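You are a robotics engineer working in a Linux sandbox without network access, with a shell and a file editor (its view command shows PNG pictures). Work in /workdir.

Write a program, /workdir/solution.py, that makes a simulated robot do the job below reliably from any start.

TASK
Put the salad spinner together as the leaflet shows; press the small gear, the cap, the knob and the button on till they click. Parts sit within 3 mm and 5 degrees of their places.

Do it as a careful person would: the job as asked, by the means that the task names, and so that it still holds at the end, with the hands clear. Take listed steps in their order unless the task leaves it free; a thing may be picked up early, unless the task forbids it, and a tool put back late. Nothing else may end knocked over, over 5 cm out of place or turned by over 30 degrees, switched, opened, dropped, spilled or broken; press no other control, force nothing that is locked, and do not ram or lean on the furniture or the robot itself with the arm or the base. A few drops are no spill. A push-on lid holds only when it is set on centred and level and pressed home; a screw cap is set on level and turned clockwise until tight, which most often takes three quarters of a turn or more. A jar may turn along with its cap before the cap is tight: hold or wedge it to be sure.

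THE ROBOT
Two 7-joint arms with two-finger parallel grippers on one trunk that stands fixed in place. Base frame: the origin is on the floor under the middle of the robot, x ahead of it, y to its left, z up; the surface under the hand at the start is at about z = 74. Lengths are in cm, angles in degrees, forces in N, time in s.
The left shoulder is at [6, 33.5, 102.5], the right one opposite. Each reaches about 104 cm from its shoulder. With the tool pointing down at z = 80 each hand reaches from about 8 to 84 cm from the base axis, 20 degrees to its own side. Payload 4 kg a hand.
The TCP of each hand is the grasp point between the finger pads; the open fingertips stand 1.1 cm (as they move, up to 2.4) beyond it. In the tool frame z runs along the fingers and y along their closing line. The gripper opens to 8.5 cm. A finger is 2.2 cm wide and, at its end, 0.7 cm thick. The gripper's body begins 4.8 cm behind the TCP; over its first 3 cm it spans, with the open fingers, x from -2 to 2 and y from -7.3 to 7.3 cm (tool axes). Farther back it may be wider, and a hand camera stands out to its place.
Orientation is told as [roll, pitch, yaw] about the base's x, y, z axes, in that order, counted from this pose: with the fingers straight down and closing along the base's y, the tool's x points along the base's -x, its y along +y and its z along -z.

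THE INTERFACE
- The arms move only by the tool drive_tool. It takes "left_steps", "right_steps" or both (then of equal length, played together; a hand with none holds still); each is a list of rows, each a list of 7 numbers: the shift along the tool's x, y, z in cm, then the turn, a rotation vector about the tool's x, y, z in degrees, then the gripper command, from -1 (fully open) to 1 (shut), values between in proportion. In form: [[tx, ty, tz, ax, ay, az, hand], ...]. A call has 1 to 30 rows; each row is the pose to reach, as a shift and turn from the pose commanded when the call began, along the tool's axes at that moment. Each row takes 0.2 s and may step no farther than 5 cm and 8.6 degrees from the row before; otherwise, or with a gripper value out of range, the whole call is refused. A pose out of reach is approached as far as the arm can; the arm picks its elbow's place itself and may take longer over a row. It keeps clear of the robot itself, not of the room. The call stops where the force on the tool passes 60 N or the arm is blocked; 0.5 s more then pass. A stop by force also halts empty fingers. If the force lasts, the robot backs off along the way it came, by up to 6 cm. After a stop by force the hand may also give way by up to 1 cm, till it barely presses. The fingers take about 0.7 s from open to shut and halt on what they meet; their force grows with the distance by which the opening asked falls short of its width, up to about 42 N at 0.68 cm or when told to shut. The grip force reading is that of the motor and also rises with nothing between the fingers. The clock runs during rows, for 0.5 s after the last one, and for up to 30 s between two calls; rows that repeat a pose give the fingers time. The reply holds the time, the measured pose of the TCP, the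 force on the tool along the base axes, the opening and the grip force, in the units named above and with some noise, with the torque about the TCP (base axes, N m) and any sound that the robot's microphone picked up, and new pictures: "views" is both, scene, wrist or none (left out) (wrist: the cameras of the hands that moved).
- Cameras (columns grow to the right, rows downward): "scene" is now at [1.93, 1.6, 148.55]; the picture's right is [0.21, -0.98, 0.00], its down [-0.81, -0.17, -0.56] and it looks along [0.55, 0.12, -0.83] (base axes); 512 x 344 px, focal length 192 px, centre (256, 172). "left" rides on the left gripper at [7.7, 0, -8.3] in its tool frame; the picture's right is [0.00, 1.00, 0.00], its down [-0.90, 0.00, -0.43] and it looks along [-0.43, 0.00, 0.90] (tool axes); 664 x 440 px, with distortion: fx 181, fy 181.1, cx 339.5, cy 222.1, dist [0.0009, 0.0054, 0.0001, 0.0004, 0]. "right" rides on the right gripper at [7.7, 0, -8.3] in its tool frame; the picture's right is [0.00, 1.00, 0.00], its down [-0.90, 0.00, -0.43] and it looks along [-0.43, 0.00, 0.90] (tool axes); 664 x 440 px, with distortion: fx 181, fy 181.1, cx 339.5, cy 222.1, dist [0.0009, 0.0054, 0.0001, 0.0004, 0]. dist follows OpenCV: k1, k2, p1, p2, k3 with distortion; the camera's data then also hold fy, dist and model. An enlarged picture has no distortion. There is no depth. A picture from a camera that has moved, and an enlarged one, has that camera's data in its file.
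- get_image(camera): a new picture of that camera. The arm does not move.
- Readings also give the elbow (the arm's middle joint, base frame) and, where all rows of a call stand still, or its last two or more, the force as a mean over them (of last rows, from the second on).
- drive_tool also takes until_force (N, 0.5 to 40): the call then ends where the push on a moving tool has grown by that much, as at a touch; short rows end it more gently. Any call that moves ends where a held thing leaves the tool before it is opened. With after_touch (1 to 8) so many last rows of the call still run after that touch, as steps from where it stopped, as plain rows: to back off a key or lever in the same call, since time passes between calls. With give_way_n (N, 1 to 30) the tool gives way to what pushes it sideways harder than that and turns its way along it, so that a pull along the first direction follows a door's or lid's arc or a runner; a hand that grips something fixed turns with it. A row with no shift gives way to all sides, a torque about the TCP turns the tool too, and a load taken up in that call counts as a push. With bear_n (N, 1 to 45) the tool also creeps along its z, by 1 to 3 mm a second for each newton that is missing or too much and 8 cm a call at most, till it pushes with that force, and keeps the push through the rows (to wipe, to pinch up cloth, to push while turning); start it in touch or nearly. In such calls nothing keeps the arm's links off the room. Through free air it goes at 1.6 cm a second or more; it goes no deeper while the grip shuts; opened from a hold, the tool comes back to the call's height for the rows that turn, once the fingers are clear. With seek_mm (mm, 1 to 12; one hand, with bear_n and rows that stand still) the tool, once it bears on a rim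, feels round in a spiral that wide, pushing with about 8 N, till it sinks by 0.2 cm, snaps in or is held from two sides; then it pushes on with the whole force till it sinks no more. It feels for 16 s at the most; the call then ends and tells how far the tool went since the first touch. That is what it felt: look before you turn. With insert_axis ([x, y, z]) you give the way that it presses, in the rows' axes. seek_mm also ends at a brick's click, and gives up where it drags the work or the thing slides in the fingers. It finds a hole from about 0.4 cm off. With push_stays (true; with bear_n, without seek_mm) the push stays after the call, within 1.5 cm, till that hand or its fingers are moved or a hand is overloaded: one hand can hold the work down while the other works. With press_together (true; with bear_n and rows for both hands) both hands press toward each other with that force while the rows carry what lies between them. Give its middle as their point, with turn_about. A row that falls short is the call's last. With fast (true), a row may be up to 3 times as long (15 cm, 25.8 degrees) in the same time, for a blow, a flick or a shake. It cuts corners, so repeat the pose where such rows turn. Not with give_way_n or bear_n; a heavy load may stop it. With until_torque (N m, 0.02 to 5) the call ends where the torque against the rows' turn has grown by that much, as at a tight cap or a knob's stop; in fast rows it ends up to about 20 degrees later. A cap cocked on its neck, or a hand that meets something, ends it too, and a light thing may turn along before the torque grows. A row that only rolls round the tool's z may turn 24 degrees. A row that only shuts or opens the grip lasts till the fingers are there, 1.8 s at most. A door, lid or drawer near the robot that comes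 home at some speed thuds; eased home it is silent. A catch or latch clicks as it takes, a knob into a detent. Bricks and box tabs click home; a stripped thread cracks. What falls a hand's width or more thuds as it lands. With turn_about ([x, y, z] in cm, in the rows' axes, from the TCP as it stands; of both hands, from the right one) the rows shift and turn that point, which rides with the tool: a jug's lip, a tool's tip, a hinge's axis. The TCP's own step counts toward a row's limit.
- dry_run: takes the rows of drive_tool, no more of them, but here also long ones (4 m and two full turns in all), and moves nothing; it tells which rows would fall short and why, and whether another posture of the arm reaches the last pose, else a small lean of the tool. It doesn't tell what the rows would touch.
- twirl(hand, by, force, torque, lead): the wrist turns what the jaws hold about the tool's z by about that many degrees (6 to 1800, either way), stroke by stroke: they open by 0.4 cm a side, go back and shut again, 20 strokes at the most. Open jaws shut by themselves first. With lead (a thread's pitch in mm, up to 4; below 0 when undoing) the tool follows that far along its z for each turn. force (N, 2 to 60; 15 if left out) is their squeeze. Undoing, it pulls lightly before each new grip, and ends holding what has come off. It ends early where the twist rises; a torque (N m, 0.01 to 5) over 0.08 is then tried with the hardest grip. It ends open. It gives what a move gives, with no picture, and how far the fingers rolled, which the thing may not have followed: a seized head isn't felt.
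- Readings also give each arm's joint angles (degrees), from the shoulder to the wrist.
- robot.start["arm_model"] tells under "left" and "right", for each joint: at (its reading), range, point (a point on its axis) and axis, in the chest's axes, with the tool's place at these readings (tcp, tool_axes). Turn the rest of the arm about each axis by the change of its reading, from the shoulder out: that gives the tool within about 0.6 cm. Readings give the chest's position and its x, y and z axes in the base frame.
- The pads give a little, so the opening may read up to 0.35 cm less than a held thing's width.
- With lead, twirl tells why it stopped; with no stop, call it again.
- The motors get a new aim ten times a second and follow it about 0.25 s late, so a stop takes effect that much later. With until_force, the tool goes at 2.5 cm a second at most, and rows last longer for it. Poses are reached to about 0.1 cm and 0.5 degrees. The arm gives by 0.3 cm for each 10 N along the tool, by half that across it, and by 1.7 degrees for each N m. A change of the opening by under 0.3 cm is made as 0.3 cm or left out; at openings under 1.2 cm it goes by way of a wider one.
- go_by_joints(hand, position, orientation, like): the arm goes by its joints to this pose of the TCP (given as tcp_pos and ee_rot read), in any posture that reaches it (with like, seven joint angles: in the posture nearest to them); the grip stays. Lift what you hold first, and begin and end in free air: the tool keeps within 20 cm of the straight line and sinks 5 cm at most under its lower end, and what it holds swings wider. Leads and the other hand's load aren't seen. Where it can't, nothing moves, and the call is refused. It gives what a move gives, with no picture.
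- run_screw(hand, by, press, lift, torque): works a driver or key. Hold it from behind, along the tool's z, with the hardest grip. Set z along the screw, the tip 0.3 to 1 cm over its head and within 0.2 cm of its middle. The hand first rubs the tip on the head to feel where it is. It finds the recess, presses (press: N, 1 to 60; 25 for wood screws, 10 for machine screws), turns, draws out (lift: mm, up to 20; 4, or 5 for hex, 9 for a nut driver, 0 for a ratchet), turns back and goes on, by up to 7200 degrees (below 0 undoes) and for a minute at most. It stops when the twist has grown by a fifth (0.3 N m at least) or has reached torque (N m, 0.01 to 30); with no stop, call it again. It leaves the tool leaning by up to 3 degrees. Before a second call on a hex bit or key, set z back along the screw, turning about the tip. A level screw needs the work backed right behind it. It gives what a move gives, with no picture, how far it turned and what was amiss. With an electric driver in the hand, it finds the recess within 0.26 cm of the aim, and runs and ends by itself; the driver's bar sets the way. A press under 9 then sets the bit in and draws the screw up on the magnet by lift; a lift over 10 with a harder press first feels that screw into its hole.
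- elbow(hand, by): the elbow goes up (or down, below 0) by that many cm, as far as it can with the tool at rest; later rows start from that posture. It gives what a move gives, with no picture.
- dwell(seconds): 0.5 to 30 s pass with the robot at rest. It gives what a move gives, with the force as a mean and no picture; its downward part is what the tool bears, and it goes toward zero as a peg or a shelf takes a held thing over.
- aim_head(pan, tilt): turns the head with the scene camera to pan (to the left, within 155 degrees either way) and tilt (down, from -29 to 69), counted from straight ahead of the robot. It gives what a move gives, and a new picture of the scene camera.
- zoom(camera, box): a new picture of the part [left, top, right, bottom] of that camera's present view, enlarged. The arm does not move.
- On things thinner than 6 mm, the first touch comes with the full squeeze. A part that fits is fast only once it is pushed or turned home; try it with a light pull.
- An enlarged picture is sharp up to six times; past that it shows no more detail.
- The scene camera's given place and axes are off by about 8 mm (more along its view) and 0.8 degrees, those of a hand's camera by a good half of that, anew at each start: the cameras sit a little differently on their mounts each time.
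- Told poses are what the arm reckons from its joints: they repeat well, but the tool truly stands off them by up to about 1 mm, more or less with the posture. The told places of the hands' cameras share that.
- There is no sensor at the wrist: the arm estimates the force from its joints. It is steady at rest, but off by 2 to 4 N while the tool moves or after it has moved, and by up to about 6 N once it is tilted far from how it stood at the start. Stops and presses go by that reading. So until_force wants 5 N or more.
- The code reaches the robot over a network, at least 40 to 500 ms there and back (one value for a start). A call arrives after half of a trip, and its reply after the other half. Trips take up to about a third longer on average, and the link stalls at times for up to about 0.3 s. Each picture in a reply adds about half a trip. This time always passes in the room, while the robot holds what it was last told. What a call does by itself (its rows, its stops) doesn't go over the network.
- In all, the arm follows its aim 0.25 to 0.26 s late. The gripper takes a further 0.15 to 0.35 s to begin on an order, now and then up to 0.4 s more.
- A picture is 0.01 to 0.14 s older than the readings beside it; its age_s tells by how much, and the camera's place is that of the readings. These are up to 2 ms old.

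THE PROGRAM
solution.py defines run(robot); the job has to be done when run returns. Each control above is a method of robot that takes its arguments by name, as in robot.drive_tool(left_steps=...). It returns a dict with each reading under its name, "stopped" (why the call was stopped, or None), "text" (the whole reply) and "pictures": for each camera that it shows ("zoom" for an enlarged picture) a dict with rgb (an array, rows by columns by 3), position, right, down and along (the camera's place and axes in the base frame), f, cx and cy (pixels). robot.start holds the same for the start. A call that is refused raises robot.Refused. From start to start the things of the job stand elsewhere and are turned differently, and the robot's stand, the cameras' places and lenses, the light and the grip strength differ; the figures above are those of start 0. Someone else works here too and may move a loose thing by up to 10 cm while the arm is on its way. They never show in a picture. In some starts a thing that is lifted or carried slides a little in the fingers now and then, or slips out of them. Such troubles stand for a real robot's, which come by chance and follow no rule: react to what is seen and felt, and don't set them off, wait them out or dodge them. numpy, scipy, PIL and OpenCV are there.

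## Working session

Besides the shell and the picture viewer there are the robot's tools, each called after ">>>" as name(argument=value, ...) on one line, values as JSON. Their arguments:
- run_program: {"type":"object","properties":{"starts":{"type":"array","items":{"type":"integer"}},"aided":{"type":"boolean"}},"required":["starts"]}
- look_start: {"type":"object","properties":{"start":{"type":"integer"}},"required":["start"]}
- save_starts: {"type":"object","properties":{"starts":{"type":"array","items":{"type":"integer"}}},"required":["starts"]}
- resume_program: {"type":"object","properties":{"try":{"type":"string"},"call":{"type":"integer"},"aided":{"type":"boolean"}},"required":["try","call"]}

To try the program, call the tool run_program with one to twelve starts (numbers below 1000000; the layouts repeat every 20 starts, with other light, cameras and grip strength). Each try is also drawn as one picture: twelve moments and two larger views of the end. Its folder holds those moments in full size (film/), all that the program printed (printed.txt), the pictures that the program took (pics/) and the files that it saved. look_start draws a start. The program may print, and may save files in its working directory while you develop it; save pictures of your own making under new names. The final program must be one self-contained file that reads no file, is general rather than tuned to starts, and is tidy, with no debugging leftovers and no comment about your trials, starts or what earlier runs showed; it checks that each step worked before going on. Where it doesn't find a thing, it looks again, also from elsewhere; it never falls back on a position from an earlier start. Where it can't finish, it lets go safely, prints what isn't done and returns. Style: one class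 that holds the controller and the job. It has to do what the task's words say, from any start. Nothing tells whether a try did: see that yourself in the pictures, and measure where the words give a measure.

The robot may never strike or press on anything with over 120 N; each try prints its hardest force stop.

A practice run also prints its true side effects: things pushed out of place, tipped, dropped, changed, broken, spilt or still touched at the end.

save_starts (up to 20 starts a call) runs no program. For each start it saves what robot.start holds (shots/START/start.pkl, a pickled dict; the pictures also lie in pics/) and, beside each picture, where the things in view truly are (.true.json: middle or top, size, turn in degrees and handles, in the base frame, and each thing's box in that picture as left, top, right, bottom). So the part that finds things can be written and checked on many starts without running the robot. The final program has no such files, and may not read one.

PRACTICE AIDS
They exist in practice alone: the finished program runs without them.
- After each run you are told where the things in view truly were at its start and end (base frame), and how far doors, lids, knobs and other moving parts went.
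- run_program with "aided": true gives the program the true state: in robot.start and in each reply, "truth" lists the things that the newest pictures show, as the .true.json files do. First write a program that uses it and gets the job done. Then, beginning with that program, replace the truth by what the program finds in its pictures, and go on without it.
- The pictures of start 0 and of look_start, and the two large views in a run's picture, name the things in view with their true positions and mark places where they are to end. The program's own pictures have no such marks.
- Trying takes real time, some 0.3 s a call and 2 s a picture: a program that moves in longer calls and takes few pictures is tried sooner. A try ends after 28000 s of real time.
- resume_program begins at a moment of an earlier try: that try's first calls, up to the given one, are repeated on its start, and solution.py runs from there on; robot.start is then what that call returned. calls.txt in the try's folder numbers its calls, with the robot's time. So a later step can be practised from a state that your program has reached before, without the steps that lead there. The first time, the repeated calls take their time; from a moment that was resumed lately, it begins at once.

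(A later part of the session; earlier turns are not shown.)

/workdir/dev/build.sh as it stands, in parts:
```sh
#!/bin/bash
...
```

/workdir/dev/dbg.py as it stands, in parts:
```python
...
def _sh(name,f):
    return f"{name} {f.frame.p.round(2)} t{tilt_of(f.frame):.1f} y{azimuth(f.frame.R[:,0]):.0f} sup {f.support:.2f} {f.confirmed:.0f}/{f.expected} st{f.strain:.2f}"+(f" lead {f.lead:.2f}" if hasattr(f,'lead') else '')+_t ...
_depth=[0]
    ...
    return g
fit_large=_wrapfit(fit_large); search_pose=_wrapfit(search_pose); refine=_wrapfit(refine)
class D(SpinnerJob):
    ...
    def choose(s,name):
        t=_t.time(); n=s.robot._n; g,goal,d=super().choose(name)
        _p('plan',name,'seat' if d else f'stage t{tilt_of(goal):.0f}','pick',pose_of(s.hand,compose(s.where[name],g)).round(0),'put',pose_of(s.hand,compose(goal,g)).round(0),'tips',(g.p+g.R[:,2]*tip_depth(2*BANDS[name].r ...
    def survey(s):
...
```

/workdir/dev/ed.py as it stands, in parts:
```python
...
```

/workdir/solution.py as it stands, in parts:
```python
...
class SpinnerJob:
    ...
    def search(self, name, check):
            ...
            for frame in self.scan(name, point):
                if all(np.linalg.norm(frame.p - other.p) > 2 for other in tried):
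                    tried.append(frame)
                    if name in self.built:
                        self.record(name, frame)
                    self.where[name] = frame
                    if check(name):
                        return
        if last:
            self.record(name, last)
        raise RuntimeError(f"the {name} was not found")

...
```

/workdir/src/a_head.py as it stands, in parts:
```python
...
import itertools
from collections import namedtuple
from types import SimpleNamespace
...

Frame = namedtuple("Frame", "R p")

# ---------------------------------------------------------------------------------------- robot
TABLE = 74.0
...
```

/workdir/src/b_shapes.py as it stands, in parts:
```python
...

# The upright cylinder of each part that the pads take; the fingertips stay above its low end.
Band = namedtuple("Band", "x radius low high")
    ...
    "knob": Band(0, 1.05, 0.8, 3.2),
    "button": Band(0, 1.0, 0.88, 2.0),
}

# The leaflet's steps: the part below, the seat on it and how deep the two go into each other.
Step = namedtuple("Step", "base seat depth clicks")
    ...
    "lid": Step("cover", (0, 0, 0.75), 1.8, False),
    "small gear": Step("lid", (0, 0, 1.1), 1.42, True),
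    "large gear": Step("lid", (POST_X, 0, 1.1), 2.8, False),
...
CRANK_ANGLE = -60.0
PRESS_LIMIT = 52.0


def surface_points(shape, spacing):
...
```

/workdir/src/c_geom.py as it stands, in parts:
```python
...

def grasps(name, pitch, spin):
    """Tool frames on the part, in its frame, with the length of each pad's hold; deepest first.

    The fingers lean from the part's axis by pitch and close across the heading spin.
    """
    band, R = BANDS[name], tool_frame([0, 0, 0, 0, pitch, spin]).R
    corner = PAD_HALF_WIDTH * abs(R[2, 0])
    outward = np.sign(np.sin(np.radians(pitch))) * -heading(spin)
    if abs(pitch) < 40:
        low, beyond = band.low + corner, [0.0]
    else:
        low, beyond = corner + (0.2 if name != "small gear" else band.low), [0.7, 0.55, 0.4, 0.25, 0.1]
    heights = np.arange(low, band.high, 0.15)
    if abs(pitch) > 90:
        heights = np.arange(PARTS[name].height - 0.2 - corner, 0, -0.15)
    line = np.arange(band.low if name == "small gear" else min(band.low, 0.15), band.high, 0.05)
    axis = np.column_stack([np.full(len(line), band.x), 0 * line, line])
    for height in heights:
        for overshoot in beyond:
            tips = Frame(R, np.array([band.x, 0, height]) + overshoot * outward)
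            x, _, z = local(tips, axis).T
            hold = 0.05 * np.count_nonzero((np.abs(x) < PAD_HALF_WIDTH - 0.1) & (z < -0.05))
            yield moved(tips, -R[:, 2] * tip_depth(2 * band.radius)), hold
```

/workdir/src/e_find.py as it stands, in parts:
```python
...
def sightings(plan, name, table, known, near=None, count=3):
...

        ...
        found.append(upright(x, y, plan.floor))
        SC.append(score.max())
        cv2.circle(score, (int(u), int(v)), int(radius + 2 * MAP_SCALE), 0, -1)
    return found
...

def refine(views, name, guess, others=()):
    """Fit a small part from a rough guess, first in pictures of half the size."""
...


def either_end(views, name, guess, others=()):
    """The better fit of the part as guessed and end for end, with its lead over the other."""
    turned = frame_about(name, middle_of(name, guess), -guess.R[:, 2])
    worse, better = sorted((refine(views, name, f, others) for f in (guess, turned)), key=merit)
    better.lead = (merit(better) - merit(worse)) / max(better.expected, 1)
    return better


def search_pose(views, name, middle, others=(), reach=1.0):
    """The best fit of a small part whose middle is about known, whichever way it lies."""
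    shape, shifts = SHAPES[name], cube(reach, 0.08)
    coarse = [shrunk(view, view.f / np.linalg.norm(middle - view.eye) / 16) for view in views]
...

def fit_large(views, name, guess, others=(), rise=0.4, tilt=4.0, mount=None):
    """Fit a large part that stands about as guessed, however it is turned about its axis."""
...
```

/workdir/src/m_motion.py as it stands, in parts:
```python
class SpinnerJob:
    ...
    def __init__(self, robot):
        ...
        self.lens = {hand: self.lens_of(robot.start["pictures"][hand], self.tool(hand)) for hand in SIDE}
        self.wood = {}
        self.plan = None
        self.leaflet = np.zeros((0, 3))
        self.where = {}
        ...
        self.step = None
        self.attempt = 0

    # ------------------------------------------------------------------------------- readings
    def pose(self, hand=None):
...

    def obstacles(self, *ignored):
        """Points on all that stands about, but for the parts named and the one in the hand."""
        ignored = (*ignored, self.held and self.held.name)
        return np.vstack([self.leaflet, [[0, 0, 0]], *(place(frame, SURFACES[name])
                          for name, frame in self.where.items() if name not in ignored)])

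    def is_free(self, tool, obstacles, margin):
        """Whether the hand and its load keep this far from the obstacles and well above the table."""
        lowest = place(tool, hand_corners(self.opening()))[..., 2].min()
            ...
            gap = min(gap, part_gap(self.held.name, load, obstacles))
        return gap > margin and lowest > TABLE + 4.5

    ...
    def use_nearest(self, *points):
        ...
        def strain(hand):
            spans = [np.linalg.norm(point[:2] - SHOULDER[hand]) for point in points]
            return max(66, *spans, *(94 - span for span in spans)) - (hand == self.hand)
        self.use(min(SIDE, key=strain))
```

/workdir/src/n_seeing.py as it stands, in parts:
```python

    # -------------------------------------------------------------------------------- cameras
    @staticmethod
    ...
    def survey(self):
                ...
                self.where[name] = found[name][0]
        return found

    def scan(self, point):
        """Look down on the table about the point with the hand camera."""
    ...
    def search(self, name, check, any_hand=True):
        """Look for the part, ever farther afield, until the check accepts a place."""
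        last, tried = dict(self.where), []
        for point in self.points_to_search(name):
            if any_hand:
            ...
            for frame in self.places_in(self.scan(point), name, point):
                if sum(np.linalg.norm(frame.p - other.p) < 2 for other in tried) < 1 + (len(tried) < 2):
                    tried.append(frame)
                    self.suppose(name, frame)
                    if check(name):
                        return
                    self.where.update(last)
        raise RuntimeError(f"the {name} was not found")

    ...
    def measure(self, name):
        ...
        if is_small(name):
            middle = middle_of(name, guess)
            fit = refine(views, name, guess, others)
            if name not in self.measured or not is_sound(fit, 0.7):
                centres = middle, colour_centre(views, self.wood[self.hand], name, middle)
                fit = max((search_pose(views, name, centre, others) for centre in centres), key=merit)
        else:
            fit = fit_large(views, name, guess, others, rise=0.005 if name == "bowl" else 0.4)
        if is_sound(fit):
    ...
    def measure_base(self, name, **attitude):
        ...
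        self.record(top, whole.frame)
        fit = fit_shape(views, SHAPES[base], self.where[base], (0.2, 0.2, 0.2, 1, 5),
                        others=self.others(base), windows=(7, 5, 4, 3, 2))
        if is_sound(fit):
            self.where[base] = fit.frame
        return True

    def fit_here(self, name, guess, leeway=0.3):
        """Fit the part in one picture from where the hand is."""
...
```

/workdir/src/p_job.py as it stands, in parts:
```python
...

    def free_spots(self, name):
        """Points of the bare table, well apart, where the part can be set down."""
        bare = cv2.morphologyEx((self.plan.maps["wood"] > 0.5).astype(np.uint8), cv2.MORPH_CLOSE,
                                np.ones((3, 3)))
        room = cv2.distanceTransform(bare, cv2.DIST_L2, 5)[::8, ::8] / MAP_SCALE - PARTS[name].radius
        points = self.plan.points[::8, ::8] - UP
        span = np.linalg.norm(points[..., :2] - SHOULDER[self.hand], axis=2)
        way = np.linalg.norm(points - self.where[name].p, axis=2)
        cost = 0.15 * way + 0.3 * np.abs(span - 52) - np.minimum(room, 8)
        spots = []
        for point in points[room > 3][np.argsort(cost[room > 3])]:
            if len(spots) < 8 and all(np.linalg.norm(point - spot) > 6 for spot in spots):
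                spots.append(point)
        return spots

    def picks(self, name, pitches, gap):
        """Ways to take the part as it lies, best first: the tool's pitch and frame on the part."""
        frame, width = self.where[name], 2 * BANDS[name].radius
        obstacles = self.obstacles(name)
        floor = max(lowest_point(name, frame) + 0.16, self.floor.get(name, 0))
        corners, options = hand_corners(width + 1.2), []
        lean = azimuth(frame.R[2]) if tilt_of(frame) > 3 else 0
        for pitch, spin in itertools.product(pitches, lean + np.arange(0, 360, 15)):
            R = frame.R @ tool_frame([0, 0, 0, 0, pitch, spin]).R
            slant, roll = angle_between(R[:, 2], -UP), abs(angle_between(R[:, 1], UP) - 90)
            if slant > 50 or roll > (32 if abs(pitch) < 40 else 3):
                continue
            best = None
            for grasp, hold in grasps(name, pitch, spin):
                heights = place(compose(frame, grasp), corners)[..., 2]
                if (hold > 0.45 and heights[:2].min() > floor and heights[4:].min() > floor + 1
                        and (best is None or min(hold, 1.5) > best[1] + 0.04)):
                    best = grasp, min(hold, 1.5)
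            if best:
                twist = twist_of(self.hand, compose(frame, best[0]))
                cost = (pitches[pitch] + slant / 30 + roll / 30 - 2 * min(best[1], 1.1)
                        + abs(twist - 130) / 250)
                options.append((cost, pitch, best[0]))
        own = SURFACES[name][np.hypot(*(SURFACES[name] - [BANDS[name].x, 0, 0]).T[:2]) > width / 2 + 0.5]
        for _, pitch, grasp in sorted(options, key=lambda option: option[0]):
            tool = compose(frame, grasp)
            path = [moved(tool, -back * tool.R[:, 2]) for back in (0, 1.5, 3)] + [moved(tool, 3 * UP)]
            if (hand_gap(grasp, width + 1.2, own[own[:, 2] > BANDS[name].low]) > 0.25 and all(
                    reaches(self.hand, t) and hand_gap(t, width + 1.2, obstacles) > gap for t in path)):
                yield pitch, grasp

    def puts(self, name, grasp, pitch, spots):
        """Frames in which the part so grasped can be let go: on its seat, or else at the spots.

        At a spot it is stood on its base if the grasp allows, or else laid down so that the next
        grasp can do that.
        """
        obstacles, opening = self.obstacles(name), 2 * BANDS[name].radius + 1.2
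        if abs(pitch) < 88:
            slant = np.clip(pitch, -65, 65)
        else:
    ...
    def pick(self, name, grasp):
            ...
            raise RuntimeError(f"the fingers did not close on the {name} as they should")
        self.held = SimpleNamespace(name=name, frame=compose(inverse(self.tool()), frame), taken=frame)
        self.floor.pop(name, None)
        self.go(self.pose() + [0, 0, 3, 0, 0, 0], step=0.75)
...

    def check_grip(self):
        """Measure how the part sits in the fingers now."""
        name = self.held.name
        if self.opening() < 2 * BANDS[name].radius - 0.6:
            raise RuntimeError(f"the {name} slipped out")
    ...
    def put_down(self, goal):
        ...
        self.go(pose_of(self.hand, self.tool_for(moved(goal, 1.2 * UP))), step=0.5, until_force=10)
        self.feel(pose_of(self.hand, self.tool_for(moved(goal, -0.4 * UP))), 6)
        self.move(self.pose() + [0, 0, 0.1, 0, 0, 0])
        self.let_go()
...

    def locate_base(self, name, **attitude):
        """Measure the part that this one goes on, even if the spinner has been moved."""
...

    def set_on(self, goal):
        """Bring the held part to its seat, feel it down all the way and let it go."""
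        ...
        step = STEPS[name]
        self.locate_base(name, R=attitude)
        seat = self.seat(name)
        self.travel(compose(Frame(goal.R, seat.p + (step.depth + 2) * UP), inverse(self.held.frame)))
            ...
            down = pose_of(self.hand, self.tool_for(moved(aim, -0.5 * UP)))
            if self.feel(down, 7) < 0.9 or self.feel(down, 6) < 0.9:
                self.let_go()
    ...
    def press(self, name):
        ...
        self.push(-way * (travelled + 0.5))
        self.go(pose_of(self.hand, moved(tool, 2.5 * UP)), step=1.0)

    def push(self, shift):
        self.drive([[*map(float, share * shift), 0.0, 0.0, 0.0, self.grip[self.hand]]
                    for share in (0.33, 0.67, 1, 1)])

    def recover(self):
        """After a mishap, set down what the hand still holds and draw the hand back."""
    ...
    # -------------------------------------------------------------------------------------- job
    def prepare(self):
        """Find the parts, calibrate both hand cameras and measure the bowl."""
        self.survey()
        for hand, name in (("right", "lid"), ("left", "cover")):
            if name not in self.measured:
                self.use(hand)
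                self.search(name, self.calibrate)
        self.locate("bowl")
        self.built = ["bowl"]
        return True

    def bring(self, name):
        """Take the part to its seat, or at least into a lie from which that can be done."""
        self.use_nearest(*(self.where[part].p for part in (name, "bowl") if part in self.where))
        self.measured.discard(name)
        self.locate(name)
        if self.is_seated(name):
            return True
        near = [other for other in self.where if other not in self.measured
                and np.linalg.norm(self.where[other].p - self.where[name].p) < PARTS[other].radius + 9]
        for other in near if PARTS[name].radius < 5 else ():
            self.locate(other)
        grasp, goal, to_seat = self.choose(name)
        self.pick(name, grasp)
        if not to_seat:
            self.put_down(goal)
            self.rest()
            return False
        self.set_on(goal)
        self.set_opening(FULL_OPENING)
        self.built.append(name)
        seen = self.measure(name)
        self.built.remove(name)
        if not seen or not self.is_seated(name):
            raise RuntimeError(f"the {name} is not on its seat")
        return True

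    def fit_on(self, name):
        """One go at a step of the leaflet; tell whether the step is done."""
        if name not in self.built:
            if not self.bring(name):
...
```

View /workdir/pics/m.png

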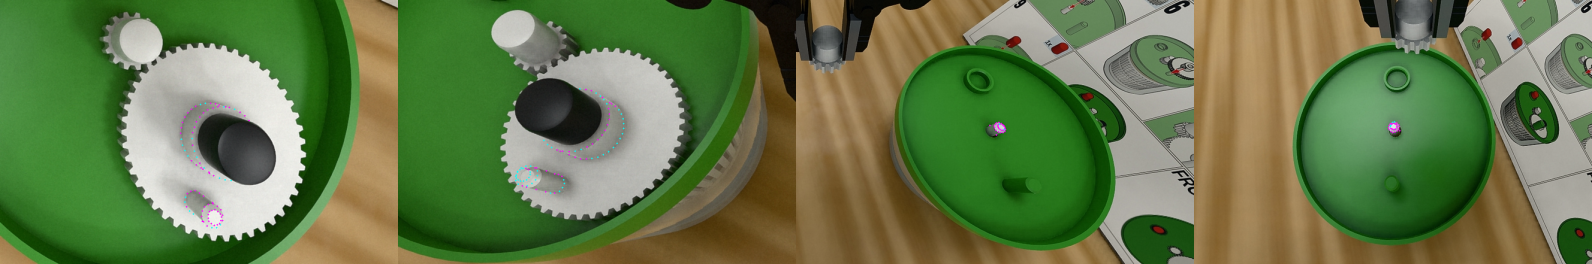

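```bash
cd /workdir/dev && python3 - <<'E'
from ed import rep
rep('src/e_find.py','''        SC.append(score.max())
''','','''    return found
SC=[]
''','''    return found
''','''def refine(views''','''def is_sound(fit, share=0.55):
    """Whether every view, and this share of all the expected edges, bears the fit out."""
    return fit.support > 0.42 and fit.confirmed > share * fit.expected


def refine(views''','reach=1.0):\n    """The best fit','reach=1.3):\n    """The best fit','cube(reach, 0.08)','cube(reach, 0.1)')
s=open('/workdir/src/e_find.py').read()
s=s[:s.index('def fit_large')]+'''def fit_large(views, name, guess, others=(), shift=2.0, rise=0.4, tilt=4.0, mount=None):
    """Fit a large part that stands about as guessed, however it is turned about its axis."""
    shape, spread, search = SHAPES[name], (shift, shift, rise, tilt, 1e-3), 0.8 * shift
    if not shape[-1].at.any():
        return fit_shape(views, shape, guess, spread, search, others, mount)
    fit = fit_shape(views, shape[:1], guess, spread, search, others, mount)
    frame = find_spin(fit.cameras, name, fit.frame, others)
    return fit_shape(views, shape, frame, (*spread[:4], 3), 0, others, fit.mount)
'''
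open('/workdir/src/e_find.py','w').write(s)
rep('src/n_seeing.py','''        fit = fit_shape(views, SHAPES[base], self.where[base], (0.2, 0.2, 0.2, 1, 5),
                        others=self.others(base), windows=(7, 5, 4, 3, 2))
        if is_sound(fit):
''','''        fit = fit_large(views, base, self.where[base], self.others(base), shift=0.15, rise=0.2, tilt=1)
        if is_sound(fit):
''')
rep('src/b_shapes.py','''"small gear": Step("lid", (0, 0, 1.1), 1.42, True),''','''"small gear": Step("basket", (0, 0, 9.92), 1.48, True),''',
'''# The upright cylinder of each''','''SURVEY_ORDER = ("lid", "cover", "basket", "bowl", "knob", "button", "cap", "large gear", "small gear")

# The upright cylinder of each''',
'''    "button": Band(0, 1.0, 0.88, 2.0),
}
''','''    "button": Band(0, 1.0, 0.88, 2.0),
}
TEETH = {"small gear": Band(0, 1.28, 0.0, 0.8)}
''')
s=open('/workdir/src/c_geom.py').read()
s=s[:s.index('def grasps')]+'''def grasps(name, pitch, spin):
    """Grasps of the part, deepest first: the tool in its frame, and the length of each pad's hold.

    The fingers lean from the part's axis by pitch and close across the heading spin.  Beyond
    90 degrees they come from its base, and stay clear of the table when the part is laid down.
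    """
    band = TEETH.get(name, BANDS[name]) if abs(pitch) > 90 else BANDS[name]
    R = tool_frame([0, 0, 0, 0, pitch, spin]).R
    rise, run = PAD_HALF_WIDTH * np.abs([np.sin(np.radians(pitch)), np.cos(np.radians(pitch))])
    outward = np.sign(pitch) * -heading(spin)
    free_end = band.low if name in TEETH else 0.15
    if abs(pitch) < 40:
        heights, beyond = np.arange(band.low + rise, band.high, 0.15), [0.0]
    elif abs(pitch) <= 90:
        heights, beyond = np.arange(free_end, band.high, 0.15) + rise, np.arange(0.7, 0, -0.15)
    else:
        heights = np.arange(PARTS[name].height - 0.2, 0, -0.15) - rise
        beyond = min(0.7, band.radius - 0.25 - run) - np.array([0, 0.15, 0.3])
    axis = np.array([(band.x, 0, z) for z in np.arange(min(band.low, free_end), band.high, 0.05)])
    for height, overshoot in itertools.product(heights, beyond):
        tips = Frame(R, np.array([band.x, 0, height]) + overshoot * outward)
        x, _, z = local(tips, axis).T
        hold = 0.05 * np.count_nonzero((np.abs(x) < PAD_HALF_WIDTH - 0.1) & (z < -0.05))
        if hold > 0.45:
            tool = moved(tips, -R[:, 2] * tip_depth(2 * band.radius))
            yield Grasp(tool, pitch, 2 * band.radius, min(hold, 1.5))
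'''
open('/workdir/src/c_geom.py','w').write(s)
rep('src/a_head.py','Frame = namedtuple("Frame", "R p")\n','Frame = namedtuple("Frame", "R p")\nGrasp = namedtuple("Grasp", "tool pitch width hold")\n','from collections import namedtuple','from collections import Counter, namedtuple')
rep('src/m_motion.py','''        self.plan = None
''','''        self.table = None
        self.work_area = None
''','''        self.attempt = 0
''','''        self.attempt = 0
        self.mishaps = Counter()
''','''    def obstacles(self, *ignored):
        """Points on all that stands about, but for the parts named and the one in the hand."""
        ignored = (*ignored, self.held and self.held.name)
        return np.vstack([self.leaflet, [[0, 0, 0]], *(place(frame, SURFACES[name])
                          for name, frame in self.where.items() if name not in ignored)])
''','''    def standing(self, *ignored):
        """The frames of the known parts, but for those named and the one in the hand."""
        ignored = (*ignored, self.held and self.held.name)
        return {name: frame for name, frame in self.where.items() if name not in ignored}

    def obstacles(self, *ignored):
        """Points on all that stands about."""
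        parts = [place(frame, SURFACES[name]) for name, frame in self.standing(*ignored).items()]
        return np.vstack([self.leaflet, np.zeros((1, 3)), *parts])
''','''keep this far from the obstacles and well above the table."""''','''keep this far from the obstacles, and above loose parts."""
        tallest = max([3.3, *(PARTS[name].height for name in self.standing(*self.built))])''',
'lowest > TABLE + 4.5','lowest > TABLE + tallest + 1.2',
'''            return max(66, *spans, *(94 - span for span in spans)) - (hand == self.hand)
''','''            return (max(66, *spans, *(90 - span for span in spans)) - (hand == self.hand)
                    + 4 * (self.mishaps[self.step, hand] // 2))
''')
s=open('/workdir/src/p_job.py').read()
def sub(a,b,new):
    global s
    i=s.index('    def '+a+'('); j=s.index(b,i+5) if b else len(s)
    s=s[:i]+new+s[j:]
s='\n'+s
sub('free_spots','    def picks(','''    def free_spots(self, name):
        """Points of the bare table, well apart, where the part can be set down."""
        part = self.where[name].p
        inward = unit(self.where["bowl"].p[:2] - part[:2])
        plan = plan_view([self.scan(part + [*8 * inward, 0])], self.wood[self.hand])
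        bare = cv2.morphologyEx(np.uint8(plan.maps["wood"] > 0.5), cv2.MORPH_CLOSE, np.ones((3, 3)))
        room = cv2.distanceTransform(bare * self.table, cv2.DIST_L2, 5) / MAP_SCALE - PARTS[name].radius
        room, points = (room * self.work_area)[::8, ::8], plan.points[::8, ::8] - UP
        span, way, spinner = (np.linalg.norm(points[..., :2] - point[:2], axis=2)
                              for point in (SHOULDER[self.hand], part, self.where["bowl"].p))
        cost = 0.1 * way + 0.3 * np.abs(span - 52) - np.minimum(room, 8) - np.minimum(spinner, 21)
        spots = []
        for point in points[room > 3][np.argsort(cost[room > 3])]:
            if len(spots) < 8 and all(np.linalg.norm(point - spot) > 6 for spot in spots):
                spots.append(point)
        return spots

''')
sub('picks','    # ------','''    def picks(self, name, pitches, gap):
        """Grasps of the part as it lies that keep this gap to other things, best first."""
        frame, band, obstacles = self.where[name], BANDS[name], self.obstacles(name)
        floor = max(lowest_point(name, frame) + 0.16, self.floor.get(name, 0))
        lean = azimuth(frame.R[2]) if tilt_of(frame) > 3 else 0
        chance, options = np.random.default_rng(self.attempt), []
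        for pitch, spin in itertools.product(pitches, lean + np.arange(0, 360, 15)):
            R = frame.R @ tool_frame([0, 0, 0, 0, pitch, spin]).R
            slant, roll = angle_between(R[:, 2], -UP), abs(angle_between(R[:, 1], UP) - 90)
            if slant > 50 or roll > (32 if abs(pitch) < 40 else 6):
                continue
            best = None
            for grasp in grasps(name, pitch, spin):
                if best is None or grasp.hold > best.hold + 0.04:
                    heights = place(compose(frame, grasp.tool), hand_corners(grasp.width + 1.2))[..., 2]
                    if heights[:2].min() > floor and heights[4:].min() > floor + 1:
                        best = grasp
            if best:
                twist = twist_of(self.hand, compose(frame, best.tool))
                before_camera = inverse(best.tool).p[0] * bool(band.x)
                cost = (pitches[pitch] + (slant + roll) / 30 - 2 * min(best.hold, 1.1)
                        + abs(twist - 130) / 250 + 0.2 * max(before_camera, -2)
                        + 0.2 * self.mishaps[name, self.hand] * chance.random())
                options.append((cost, best))
        own = SURFACES[name][SURFACES[name][:, 2] > band.low]
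        for _, grasp in sorted(options, key=lambda option: option[0]):
            tool, opening = compose(frame, grasp.tool), grasp.width + 1.2
            path = [moved(tool, -back * tool.R[:, 2]) for back in (0, 1.5, 3)] + [moved(tool, 3 * UP)]
            if hand_gap(grasp.tool, opening, own) > 0.25 and all(
                    reaches(self.hand, t) and hand_gap(t, opening, obstacles) > gap for t in path):
                yield grasp

    def puts(self, name, grasp, spots):
        """Frames in which the part so grasped can be let go: on its seat, or else at the spots.

        At a spot it is stood on its base if the grasp allows, or else laid down so that the next
        grasp can do that.
        """
        obstacles, opening = self.obstacles(name), grasp.width + 1.2
        laid = abs(grasp.pitch) >= 90
        slant = grasp.pitch - np.copysign(90, grasp.pitch) if laid else np.clip(grasp.pitch, -65, 65)
        for spot in spots or [self.seat(name).p]:
            outward = azimuth(spot[:2] - SHOULDER[self.hand])
            yaws = outward + SIDE[self.hand] * np.array([90, 120, 60, 150, 180, 40, 210, 25, 235])
            if name == "large gear" and not spots:
                yaws = [azimuth((self.seat(name).R @ grasp.tool.R)[:, 1]) - 90]
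            for yaw in yaws:
                goal = Frame(tool_frame([0, 0, 0, 0, slant, yaw]).R @ grasp.tool.R.T, spot)
                if spots:
                    goal = moved(goal, (spot - middle_of(name, goal)) * [1, 1, 0]
                                 + (TABLE - lowest_point(name, goal)) * UP)
                    next_twist = SIDE[self.hand] * (azimuth(-goal.R[:, 2]) - outward) % 360
                    if part_gap(name, goal, obstacles) < 3 or laid and not 40 < next_twist < 240:
                        continue
                tool = compose(goal, grasp.tool)
                heights = place(tool, hand_corners(opening))[..., 2]
                if (reaches(self.hand, tool) and reaches(self.hand, moved(tool, 5 * UP))
                        and heights[:2].min() > TABLE + 0.1 and heights[6:].min() > TABLE + 1.5
                        and hand_gap(tool, opening, obstacles) > (1.5 if spots else 0.05)):
                    yield goal

    def choose(self, name):
        """A grasp of the part and the frame to bring it to, and whether that is its seat."""
        direct = {0: 0, 12: 0.8, 24: 1.6}
        standing = {0: 0, 25: 0.2, 45: 0.3, 55: 0.3, 65: 0.4, 75: 0.9, 85: 1.2}
        lying = {90: 0, 115: 0, 135: 0, 145: 0, 155: 0}
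        spots = []
        for pitches in (direct, standing, lying):
            if pitches is standing:
                spots = self.free_spots(name)
                if not spots:
                    break
            costs = {sign * pitch: cost for pitch, cost in pitches.items() for sign in (1, -1)}
            plans = ((grasp, goal) for gap in (0.8, 0.3) for grasp in self.picks(name, costs, gap)
                     for goal in itertools.islice(self.puts(name, grasp, spots), 2))
            for grasp, goal in itertools.islice(plans, 20):
                if self.can_follow([compose(frame, grasp.tool) for frame in (self.where[name], goal)]):
                    return grasp, goal, not spots
        raise RuntimeError(f"there is no way to take the {name}")

''')
s=s.replace('''        frame, width = self.where[name], 2 * BANDS[name].radius
        tool = compose(frame, grasp)
''','''        frame, width = self.where[name], grasp.width
        tool = compose(frame, grasp.tool)
''').replace('''        self.held = SimpleNamespace(name=name, frame=compose(inverse(self.tool()), frame), taken=frame)
''','''        self.held = SimpleNamespace(name=name, frame=compose(inverse(self.tool()), frame), taken=frame,
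                                    width=width)
''').replace('self.opening() < 2 * BANDS[name].radius - 0.6','self.opening() < self.held.width - 0.6')
sub('fit_here','    def check_grip(','')
s=s.replace('''        self.feel(pose_of(self.hand, self.tool_for(moved(goal, -0.4 * UP))), 6)
''','''        if self.feel(pose_of(self.hand, self.tool_for(moved(goal, -0.9 * UP))), 6) < 0.2:
            raise RuntimeError(f"nothing bears the {name} there")
''')
sub('locate_base','    def set_on(','')
s=s.replace('''        self.locate_base(name, R=attitude)
''','''        if not self.measure_base(name, R=attitude):
            self.measured.discard(self.top_part())
            raise RuntimeError("the spinner is no longer where it was")
''').replace('self.feel(down, 6) < 0.9','self.feel(down, 13) < 0.9')
sub('prepare',None,'''    def prepare(self):
        """Find the parts, calibrate both hand cameras and measure the bowl."""
        self.survey()
        for hand, name in (("right", "lid"), ("left", "cover")):
            if hand not in self.calibrated:
                self.use(hand)
                self.search(name, self.calibrate, any_hand=False)
                self.calibrated.add(hand)
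        self.locate("bowl")
        places = np.array([frame.p[:2] for frame in self.where.values()])
        self.work_area = hull_area((places - MAP_GRID[0, 0]) * MAP_SCALE)
        self.built = ["bowl"]

    def bring(self, name):
        """Take the part to its seat, or at least into a lie from which that can be done."""
        self.use_nearest(*(self.where[part].p for part in (name, "bowl") if part in self.where))
        if self.top_part() not in self.measured:
            self.locate(self.top_part())
        self.locate(name)
        if not self.is_seated(name):
            for other, frame in self.standing(name, *self.measured).items():
                if np.linalg.norm(frame.p - self.where[name].p) < PARTS[other].radius + 8:
                    self.measure(other)
            grasp, goal, to_seat = self.choose(name)
            self.pick(name, grasp)
            if not to_seat:
                self.put_down(goal)
                self.rest()
                return
            self.set_on(goal)
            self.set_opening(FULL_OPENING)
            if not self.measure(name) or not self.is_seated(name):
                raise RuntimeError(f"the {name} is not on its seat")
        self.built.append(name)

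    def missing(self):
        """The parts that are not yet on, or not yet pressed home, in the leaflet's order."""
        return [name for name, step in STEPS.items()
                if name not in self.built or step.clicks and name not in self.clicked]

    def run(self):
        for self.hand in SIDE:
            self.rest()
        tries = Counter()
        while self.missing():
            self.step = self.missing()[0] if self.built else None
            self.attempt = tries[self.step]
            tries[self.step] += 1
            if self.attempt == MOST_ATTEMPTS:
                break
            try:
                if not self.built:
                    self.prepare()
                elif self.step not in self.built:
                    self.bring(self.step)
                else:
                    self.press(self.step)
            except (RuntimeError, self.robot.Refused) as trouble:
                print("Trying again:", trouble)
                self.mishaps[self.step, self.hand] += 1
                self.recover()
        self.rest()
        missing = ", ".join(self.missing())
        print("Not done: " + missing if missing else "The salad spinner is assembled.")
''')
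s=s.replace('''        self.go(pose_of(self.hand, moved(tool, 2.5 * UP)), step=1.0)

''','''        self.go(pose_of(self.hand, moved(tool, 2.5 * UP)), step=1.0)
        if name not in self.clicked:
            raise RuntimeError(f"the {name} did not click")

''')
open('/workdir/src/p_job.py','w').write(s)
rep('src/m_motion.py','        self.wood = {}\n','        self.calibrated = set()\n        self.wood = {}\n')
rep('src/b_shapes.py','PRESS_LIMIT = 52.0\n','PRESS_LIMIT = 52.0\nMOST_ATTEMPTS = 14\n')
E
sed -n '/def press/,/def recover/p' ../src/p_job.py | head -5; grep -n "def rest" -A12 ../src/m_motion.py | head -20
```

```text
    def press(self, name):
        """Press the seated part with the shut fingertips until it clicks."""
        top = place(self.where[name], [0, 0, PARTS[name].height])
        self.use_nearest(top)
        self.set_opening(0)
154:    def rest(self):
155-        """Draw the hand back to its side and bring the arm into its usual posture."""
156-        rest, here = REST_POSE[self.hand], self.pose()
157-        outward = unit(here[:2] - SHOULDER[self.hand])
158-        above = raised(self.hand, here, max(here[2], rest[2]))
159-        self.move(above, above, np.array([*SHOULDER[self.hand] + 38 * outward, 108, *here[3:]]))
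160-        self.note(self.robot.go_by_joints(hand=self.hand, position=rest[:3].tolist(),
161-                                          orientation=rest[3:].tolist(), like=REST_JOINTS))
162-        self.yaw[self.hand] = rest[5] + wrap(self.yaw[self.hand] - rest[5])
163-
164-    def use(self, hand):
165-        if hand != self.hand:
166-            self.rest()
```

```bash
cd /workdir/dev && python3 - <<'E'
from ed import rep
rep('src/m_motion.py','''        rest, here = REST_POSE[self.hand], self.pose()
''','''        rest, here = REST_POSE[self.hand], self.pose()
        if np.abs(here - rest).max() < 2:
            return
''','''    def use(self, hand):
        if hand != self.hand:
            self.rest()
            self.hand = hand
''','''    def use(self, hand):
        """Work with this hand from now on; tell whether that is a change."""
        if hand == self.hand:
            return False
        self.rest()
        self.hand = hand
        return True
''','        self.use(min(SIDE, key=strain))','        return self.use(min(SIDE, key=strain))')
rep('src/e_find.py','''def either_end(views, name, guess, others=()):
    """The better fit of the part as guessed and end for end, with its lead over the other."""
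    turned = frame_about(name, middle_of(name, guess), -guess.R[:, 2])
    worse, better = sorted((refine(views, name, f, others) for f in (guess, turned)), key=merit)
    better.lead = (merit(better) - merit(worse)) / max(better.expected, 1)
    return better
''','''def either_end(views, name, guess, others, lead=0.0):
    """Fit the part as guessed, or end for end if that does better by the lead."""
    turned = frame_about(name, middle_of(name, guess), -guess.R[:, 2])
    same, other = (refine(views, name, frame, others) for frame in (guess, turned))
    return other if merit(other) > merit(same) + lead * same.expected else same
''')
rep('src/n_seeing.py','''            middle = middle_of(name, guess)
            fit = refine(views, name, guess, others)
            if name not in self.measured or not is_sound(fit, 0.7):
                centres = middle, colour_centre(views, self.wood[self.hand], name, middle)
                fit = max((search_pose(views, name, centre, others) for centre in centres), key=merit)
''','''            middle = middle_of(name, guess)
            fits = [either_end(views, name, guess, others, 0.08)] if name in self.measured else []
            for centre in colour_centre(views, self.wood[self.hand], name, middle), middle:
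                if not any(is_sound(fit, 0.7) for fit in fits):
                    fits.append(search_pose(views, name, centre, others))
            fit = max(fits, key=merit)
''','''        last, tried = dict(self.where), []
''','''        tried = []
''','''                if sum(np.linalg.norm(frame.p - other.p) < 2 for other in tried) < 1 + (len(tried) < 2):
                    tried.append(frame)
                    self.suppose(name, frame)
                    if check(name):
                        return
                    self.where.update(last)
''','''                if all(np.linalg.norm(frame.p - other.p) > 2 for other in tried):
                    tried.append(frame)
                    before = dict(self.where)
                    self.suppose(name, frame)
                    if check(name):
                        return
                    self.where = before
            if len(tried) > 7:
                break
''')
rep('src/p_job.py','''        self.use_nearest(*(self.where[part].p for part in (name, "bowl") if part in self.where))
        if self.top_part() not in self.measured:
            self.locate(self.top_part())
        self.locate(name)
''','''        if self.top_part() not in self.measured:
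            self.locate(self.top_part())
        self.use_nearest(*(self.where[part].p for part in (name, "bowl") if part in self.where))
        self.locate(name)
        if self.use_nearest(self.where[name].p, self.where["bowl"].p):
            self.locate(name)
''')
s=open('dbg.py').read()
s=s.replace('''+(f" lead {f.lead:.2f}" if hasattr(f,'lead') else '')''','')
s=s.replace('''fit_large=_wrapfit(fit_large); search_pose=_wrapfit(search_pose); refine=_wrapfit(refine)''','''_ee=either_end
def either_end(views,name,guess,others,lead=0.0):
    a,b=(refine(views,name,f,others) for f in (guess,frame_about(name,middle_of(name,guess),-guess.R[:,2])))
    _p('  ends %s %.2f'%(name,(merit(a)-merit(b))/max(a.expected,1)))
    return b if merit(b)>merit(a)+lead*a.expected else a
fit_large=_wrapfit(fit_large); search_pose=_wrapfit(search_pose); either_end=_wrapfit(either_end)
_snd=is_sound
def is_sound(fit,*a):
    r=_snd(fit,*a)
    if __import__('sys')._getframe(1).f_code.co_name=='measure_base': _p('  base sound',r,f"{fit.support:.2f} {fit.confirmed:.0f}/{fit.expected}",fit.frame.p.round(2))
    return r''')
s=s.replace("g,goal,d=super().choose(name)\n","G,goal,d=super().choose(name); g=G.tool\n").replace("tip_depth(2*BANDS[name].radius)).round(2),","tip_depth(G.width)).round(2),f'p{G.pitch} h{G.hold:.2f}',").replace("'dry'); return g,goal,d","'dry'); return G,goal,d")
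a=s.index('    def scan('); b=s.index('    def recover(')
s=s[:a]+'''    def places_in(s,view,name,point):
        f=super().places_in(view,name,point); _p('scan',name,[x.p.round(1).tolist() for x in f],s.robot._T.get(TN[name],{}).get('centre','')); return f
    def bring(s,name):
        _pk.dump({k:v for k,v in vars(s).items() if k not in ('robot','reading')},open(f'state_{s.robot._n}.pkl','wb')); _p('STEP',name,'t',s.reading['t']); return super().bring(name)
'''+s[b:]
open('dbg.py','w').write(s)
E
cat > t14.py <<'E'
import glob,time
exec(''.join(open(f).read() for f in sorted(glob.glob('/workdir/src/[a-y]_*.py'))))
class F(SpinnerJob):
    def __init__(s,hand,where,built,spots):
        s.hand=hand; s.where=where; s.built=built; s.held=None; s.leaflet=np.zeros((0,3)); s.floor={}; s.attempt=0; s.mishaps=Counter(); s.sp=spots
    def can_follow(s,t): return True
    def free_spots(s,n): return [np.array([*p,74.]) for p in s.sp]
def lie(name,x,y,tilt,az,floor=74):
    f=frame_about(name,np.array([x,y,76.]),heading(az)*np.sin(np.radians(tilt))+UP*np.cos(np.radians(tilt))); return moved(f,UP*(floor-lowest_point(name,f)))
def stack(x,y,yaw):
    W={'bowl':upright(x,y,74),'basket':upright(x,y,75),'cover':upright(x,y,83.05),'lid':upright(x,y,83.8,yaw)}
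    W['large gear']=upright(*place(W['lid'],[5,0,1.1]),yaw-60); return W
if __name__=='__main__':
  for name,tilt in (('cap',180),('button',180),('knob',180),('small gear',180),('small gear',99),('cap',90),('button',90),('knob',90)):
    for az in ((0,) if tilt==180 else (0,90,180,270)):
        W=stack(58,5,-100); W[name]=lie(name,38,-20,tilt,az); j=F('right',W,list(W)[:5],[(55,-20),(50,-14),(48,-28)]); out=[]; t=time.time()
        for i in range(4):
            try: g,goal,seat=j.choose(name)
            except RuntimeError: out.append('NONE'); break
            out.append(f"p{g.pitch} h{g.hold:.2f} sl{angle_between(compose(W[name],g.tool).R[:,2],-UP):.0f}>"+('seat' if seat else f't{tilt_of(goal):.0f}'))
            if seat: break
            c=middle_of(name,goal); W[name]=lie(name,c[0],c[1],0 if tilt_of(goal)<45 else 99 if name=='small gear' else 90,azimuth(goal.R[:,2]))
        print(name,tilt,az,out,f'{time.time()-t:.0f}s')
E
python3 t14.py
```

```text
cap 180 0 ['p155 h0.60 sl25>t90', 'p85 h1.10 sl5>t20', 'p0 h1.10 sl0>seat'] 0s
button 180 0 ['p155 h1.25 sl25>t90', 'p85 h1.50 sl5>t20', 'p12 h0.80 sl12>seat'] 0s
knob 180 0 ['p155 h1.50 sl25>t90', 'p65 h1.50 sl25>t0', 'p0 h1.50 sl0>seat'] 0s
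small gear 180 0 ['p155 h0.80 sl25>t90', 'p85 h0.85 sl14>t20', 'p0 h0.95 sl0>seat'] 0s
small gear 99 0 ['p85 h0.85 sl14>t20', 'p0 h0.95 sl0>seat'] 0s
small gear 99 90 ['p85 h0.85 sl14>t20', 'p0 h0.95 sl0>seat'] 0s
small gear 99 180 ['p85 h0.85 sl14>t20', 'p0 h0.95 sl0>seat'] 0s
small gear 99 270 ['p75 h0.85 sl24>t10', 'p0 h0.95 sl0>seat'] 0s
cap 90 0 ['p65 h1.05 sl25>t0', 'p0 h1.10 sl0>seat'] 0s
cap 90 90 ['p65 h1.05 sl25>t0', 'p0 h1.10 sl0>seat'] 0s
cap 90 180 ['p85 h1.10 sl5>t20', 'p0 h1.10 sl0>seat'] 0s
cap 90 270 ['p65 h1.05 sl25>t0', 'p0 h1.10 sl0>seat'] 0s
button 90 0 ['p65 h1.50 sl25>t0', 'p12 h0.80 sl12>seat'] 0s
button 90 90 ['p65 h1.50 sl25>t0', 'p12 h0.80 sl12>seat'] 0s
button 90 180 ['p85 h1.50 sl5>t20', 'p12 h0.80 sl12>seat'] 0s
button 90 270 ['p65 h1.50 sl25>t0', 'p12 h0.80 sl12>seat'] 0s
knob 90 0 ['p65 h1.50 sl25>t0', 'p0 h1.50 sl0>seat'] 0s
knob 90 90 ['p65 h1.50 sl25>t0', 'p0 h1.50 sl0>seat'] 0s
knob 90 180 ['p85 h1.50 sl5>t20', 'p0 h1.50 sl0>seat'] 0s
knob 90 270 ['p65 h1.50 sl25>t0', 'p0 h1.50 sl0>seat'] 0s
```

```bash
cd /workdir && dev/build.sh rec.py dbg.py && python3 -m pyflakes solution.py 2>/dev/null | head
```

```text
(no output)
```

>>> run_program(starts=[104,106,110,111], aided=true)

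```text
start 104: the program ran to its end; ended at 117 s after 48 calls; force stops 0; side effects: none; picture: runs/013_start104/film.png
truly, at the start (base frame, cm): spinner bowl middle [63.8, -0.5, 79.3], turned -78.0 degrees; spinner basket middle [46.1, 31.1, 79.7], turned 15.0 degrees; basket cover middle [66.6, 22.0, 74.7], turned -89.0 degrees; spinner lid middle [73.6, -34.2, 75.9], turned -85.0 degrees; large gear middle [47.0, -37.9, 75.8], turned 94.0 degrees; small gear middle [51.8, -20.4, 75.4], turned -112.0 degrees; gear cap middle [34.9, -39.1, 74.7], turned 73.0 degrees; crank knob middle [34.4, -24.6, 75.0], turned 146.0 degrees; brake button middle [39.0, -32.0, 75.8], turned 35.0 degrees; prep board middle [44.5, -26.5, 74.3], turned -90.0 degrees
truly, at the end (base frame, cm): spinner bowl middle [63.8, -0.5, 79.3], turned -78.0 degrees; spinner basket middle [46.1, 31.1, 79.7], turned 15.0 degrees; basket cover middle [66.6, 22.0, 74.7], turned -89.0 degrees; spinner lid middle [73.6, -34.2, 75.9], turned -85.0 degrees; large gear middle [47.0, -37.9, 75.8], turned 94.0 degrees; small gear middle [51.8, -20.4, 75.4], turned -112.0 degrees; gear cap middle [34.9, -39.1, 74.7], turned 73.0 degrees; crank knob middle [34.4, -24.6, 75.0], turned 146.0 degrees; brake button middle [39.0, -32.0, 75.8], turned 35.0 degrees; spinner leaflet middle [86.3, 1.0, 87.3], turned -89.0 degrees; prep board middle [44.5, -26.5, 74.3], turned -90.0 degrees
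CRASH e "solution.py", line 1630, in run
    try: j.run()
         ~~~~~^^
  File "solution.py", line 1543, in run
    self.bring(self.step)
    ~~~~~~~~~~^^^^^^^^^^^
  File "solution.py", line 1621, in bring
    _pk.dump({k:v for k,v in vars(s).items() if k not in ('robot','reading')},open(f'state_{s.robot._n}.pkl','wb')); _p('STEP',name,'t',s.reading['t']); return super().bring(name)
    ~~~~~~~~^^^^^^^^^^^^^^^^^^^^^^^^^^^^^^^^^^^^^^^^^^^^^^^^^^^^^^^^^^^^^^^^^^^^^^^^^^^^^^^^^^^^^^^^^^^^^^^^^^^^^^^
_pickle.PicklingError: Can't pickle <class '<run_path>.Frame'>: import of module '<run_path>' failed

start 106: the program ran to its end; ended at 120 s after 50 calls; force stops 0; side effects: none; picture: runs/013_start106/film.png
truly, at the start (base frame, cm): spinner bowl middle [63.6, 15.7, 79.3], turned 176.0 degrees; spinner basket middle [45.3, 37.3, 79.7], turned 9.0 degrees; basket cover middle [69.9, 43.5, 74.7], turned -87.0 degrees; spinner lid middle [64.7, -6.6, 75.9], turned -90.0 degrees; large gear middle [46.9, -17.3, 75.8], turned 142.0 degrees; small gear middle [37.2, -9.1, 75.4], turned 15.0 degrees; gear cap middle [51.5, 0.3, 75.1], turned 61.0 degrees; crank knob middle [36.7, -15.2, 75.0], turned -7.0 degrees; brake button middle [40.7, -3.2, 75.8], turned -81.0 degrees; prep board middle [44.5, -11.5, 74.3], turned -90.0 degrees
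truly, at the end (base frame, cm): spinner bowl middle [63.6, 15.7, 79.3], turned 176.0 degrees; spinner basket middle [45.3, 37.3, 79.7], turned 9.0 degrees; basket cover middle [69.9, 43.5, 74.7], turned -87.0 degrees; spinner lid middle [64.7, -6.6, 75.9], turned -90.0 degrees; large gear middle [46.9, -17.3, 75.8], turned 142.0 degrees; small gear middle [37.2, -9.1, 75.4], turned 15.0 degrees; gear cap middle [51.5, 0.3, 75.1], turned 61.0 degrees; crank knob middle [36.7, -15.2, 75.0], turned -7.0 degrees; brake button middle [40.7, -3.2, 75.8], turned -81.0 degrees; prep board middle [44.5, -11.5, 74.3], turned -90.0 degrees; spinner leaflet middle [87.0, 11.8, 87.3], turned -90.0 degrees
CRASH e "solution.py", line 1630, in run
    try: j.run()
         ~~~~~^^
  File "solution.py", line 1543, in run
    self.bring(self.step)
    ~~~~~~~~~~^^^^^^^^^^^
  File "solution.py", line 1621, in bring
    _pk.dump({k:v for k,v in vars(s).items() if k not in ('robot','reading')},open(f'state_{s.robot._n}.pkl','wb')); _p('STEP',name,'t',s.reading['t']); return super().bring(name)
    ~~~~~~~~^^^^^^^^^^^^^^^^^^^^^^^^^^^^^^^^^^^^^^^^^^^^^^^^^^^^^^^^^^^^^^^^^^^^^^^^^^^^^^^^^^^^^^^^^^^^^^^^^^^^^^^
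_pickle.PicklingError: Can't pickle <class '<run_path>.Frame'>: import of module '<run_path>' failed

start 110: the program ran to its end; ended at 116 s after 51 calls; force stops 0; side effects: none; picture: runs/013_start110/film.png
truly, at the start (base frame, cm): spinner bowl middle [58.7, 12.2, 79.3], turned -93.0 degrees; spinner basket middle [48.3, 34.7, 79.7], turned 84.0 degrees; basket cover middle [67.3, 36.6, 74.7], turned -84.0 degrees; spinner lid middle [64.5, -10.8, 75.9], turned -84.0 degrees; large gear middle [47.0, -27.4, 75.8], turned -64.0 degrees; small gear middle [36.0, -20.6, 75.1], turned 53.0 degrees; gear cap middle [40.8, -4.7, 75.4], turned 116.0 degrees; crank knob middle [38.0, -15.4, 75.5], turned 172.0 degrees; brake button middle [46.3, -2.4, 75.0], turned -8.0 degrees; prep board middle [44.9, -17.0, 74.3], turned -96.0 degrees
truly, at the end (base frame, cm): spinner bowl middle [58.7, 12.2, 79.3], turned -93.0 degrees; spinner basket middle [48.3, 34.7, 79.7], turned 84.0 degrees; basket cover middle [67.3, 36.6, 74.7], turned -84.0 degrees; spinner lid middle [64.5, -10.8, 75.9], turned -84.0 degrees; large gear middle [47.0, -27.4, 75.8], turned -64.0 degrees; small gear middle [36.0, -20.6, 75.1], turned 53.0 degrees; gear cap middle [40.8, -4.7, 75.4], turned 116.0 degrees; crank knob middle [38.0, -15.4, 75.5], turned 172.0 degrees; brake button middle [46.3, -2.4, 75.0], turned -8.0 degrees; spinner leaflet middle [87.5, 10.0, 87.3], turned -90.0 degrees; prep board middle [44.9, -17.0, 74.3], turned -96.0 degrees
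CRASH e "solution.py", line 1630, in run
    try: j.run()
         ~~~~~^^
  File "solution.py", line 1543, in run
    self.bring(self.step)
    ~~~~~~~~~~^^^^^^^^^^^
  File "solution.py", line 1621, in bring
    _pk.dump({k:v for k,v in vars(s).items() if k not in ('robot','reading')},open(f'state_{s.robot._n}.pkl','wb')); _p('STEP',name,'t',s.reading['t']); return super().bring(name)
    ~~~~~~~~^^^^^^^^^^^^^^^^^^^^^^^^^^^^^^^^^^^^^^^^^^^^^^^^^^^^^^^^^^^^^^^^^^^^^^^^^^^^^^^^^^^^^^^^^^^^^^^^^^^^^^^
_pickle.PicklingError: Can't pickle <class '<run_path>.Frame'>: import of module '<run_path>' failed

start 111: the program ran to its end; ended at 112 s after 49 calls; force stops 0; side effects: none; picture: runs/013_start111/film.png
truly, at the start (base frame, cm): spinner bowl middle [53.6, -1.5, 79.3], turned -175.0 degrees; spinner basket middle [33.2, 8.7, 79.7], turned -170.0 degrees; basket cover middle [55.1, 20.1, 74.7], turned -93.0 degrees; spinner lid middle [56.8, -37.8, 75.9], turned -179.0 degrees; large gear middle [40.1, -42.0, 75.8], turned 67.0 degrees; small gear middle [40.8, -20.3, 75.7], turned 36.0 degrees; gear cap middle [29.7, -25.1, 75.4], turned -120.0 degrees; crank knob middle [27.9, -34.2, 75.4], turned 133.0 degrees; brake button middle [26.8, -30.6, 75.0], turned -87.0 degrees; spinner leaflet middle [76.9, 2.6, 87.3], turned -91.0 degrees; prep board middle [35.5, -31.2, 74.3], turned -88.0 degrees
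truly, at the end (base frame, cm): spinner bowl middle [53.6, -1.5, 79.3], turned -175.0 degrees; spinner basket middle [33.2, 8.7, 79.7], turned -170.0 degrees; basket cover middle [55.1, 20.1, 74.7], turned -93.0 degrees; spinner lid middle [56.8, -37.8, 75.9], turned -179.0 degrees; large gear middle [40.1, -42.0, 75.8], turned 67.0 degrees; small gear middle [40.8, -20.3, 75.7], turned 36.0 degrees; gear cap middle [29.7, -25.1, 75.4], turned -120.0 degrees; crank knob middle [27.9, -34.2, 75.4], turned 133.0 degrees; brake button middle [26.8, -30.6, 75.0], turned -87.0 degrees; spinner leaflet middle [76.9, 2.6, 87.3], turned -91.0 degrees; prep board middle [35.5, -31.2, 74.3], turned -88.0 degrees
CRASH e "solution.py", line 1630, in run
    try: j.run()
         ~~~~~^^
  File "solution.py", line 1543, in run
    self.bring(self.step)
    ~~~~~~~~~~^^^^^^^^^^^
  File "solution.py", line 1621, in bring
    _pk.dump({k:v for k,v in vars(s).items() if k not in ('robot','reading')},open(f'state_{s.robot._n}.pkl','wb')); _p('STEP',name,'t',s.reading['t']); return super().bring(name)
    ~~~~~~~~^^^^^^^^^^^^^^^^^^^^^^^^^^^^^^^^^^^^^^^^^^^^^^^^^^^^^^^^^^^^^^^^^^^^^^^^^^^^^^^^^^^^^^^^^^^^^^^^^^^^^^^
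_pickle.PicklingError: Can't pickle <class '<run_path>.Frame'>: import of module '<run_path>' failed
```

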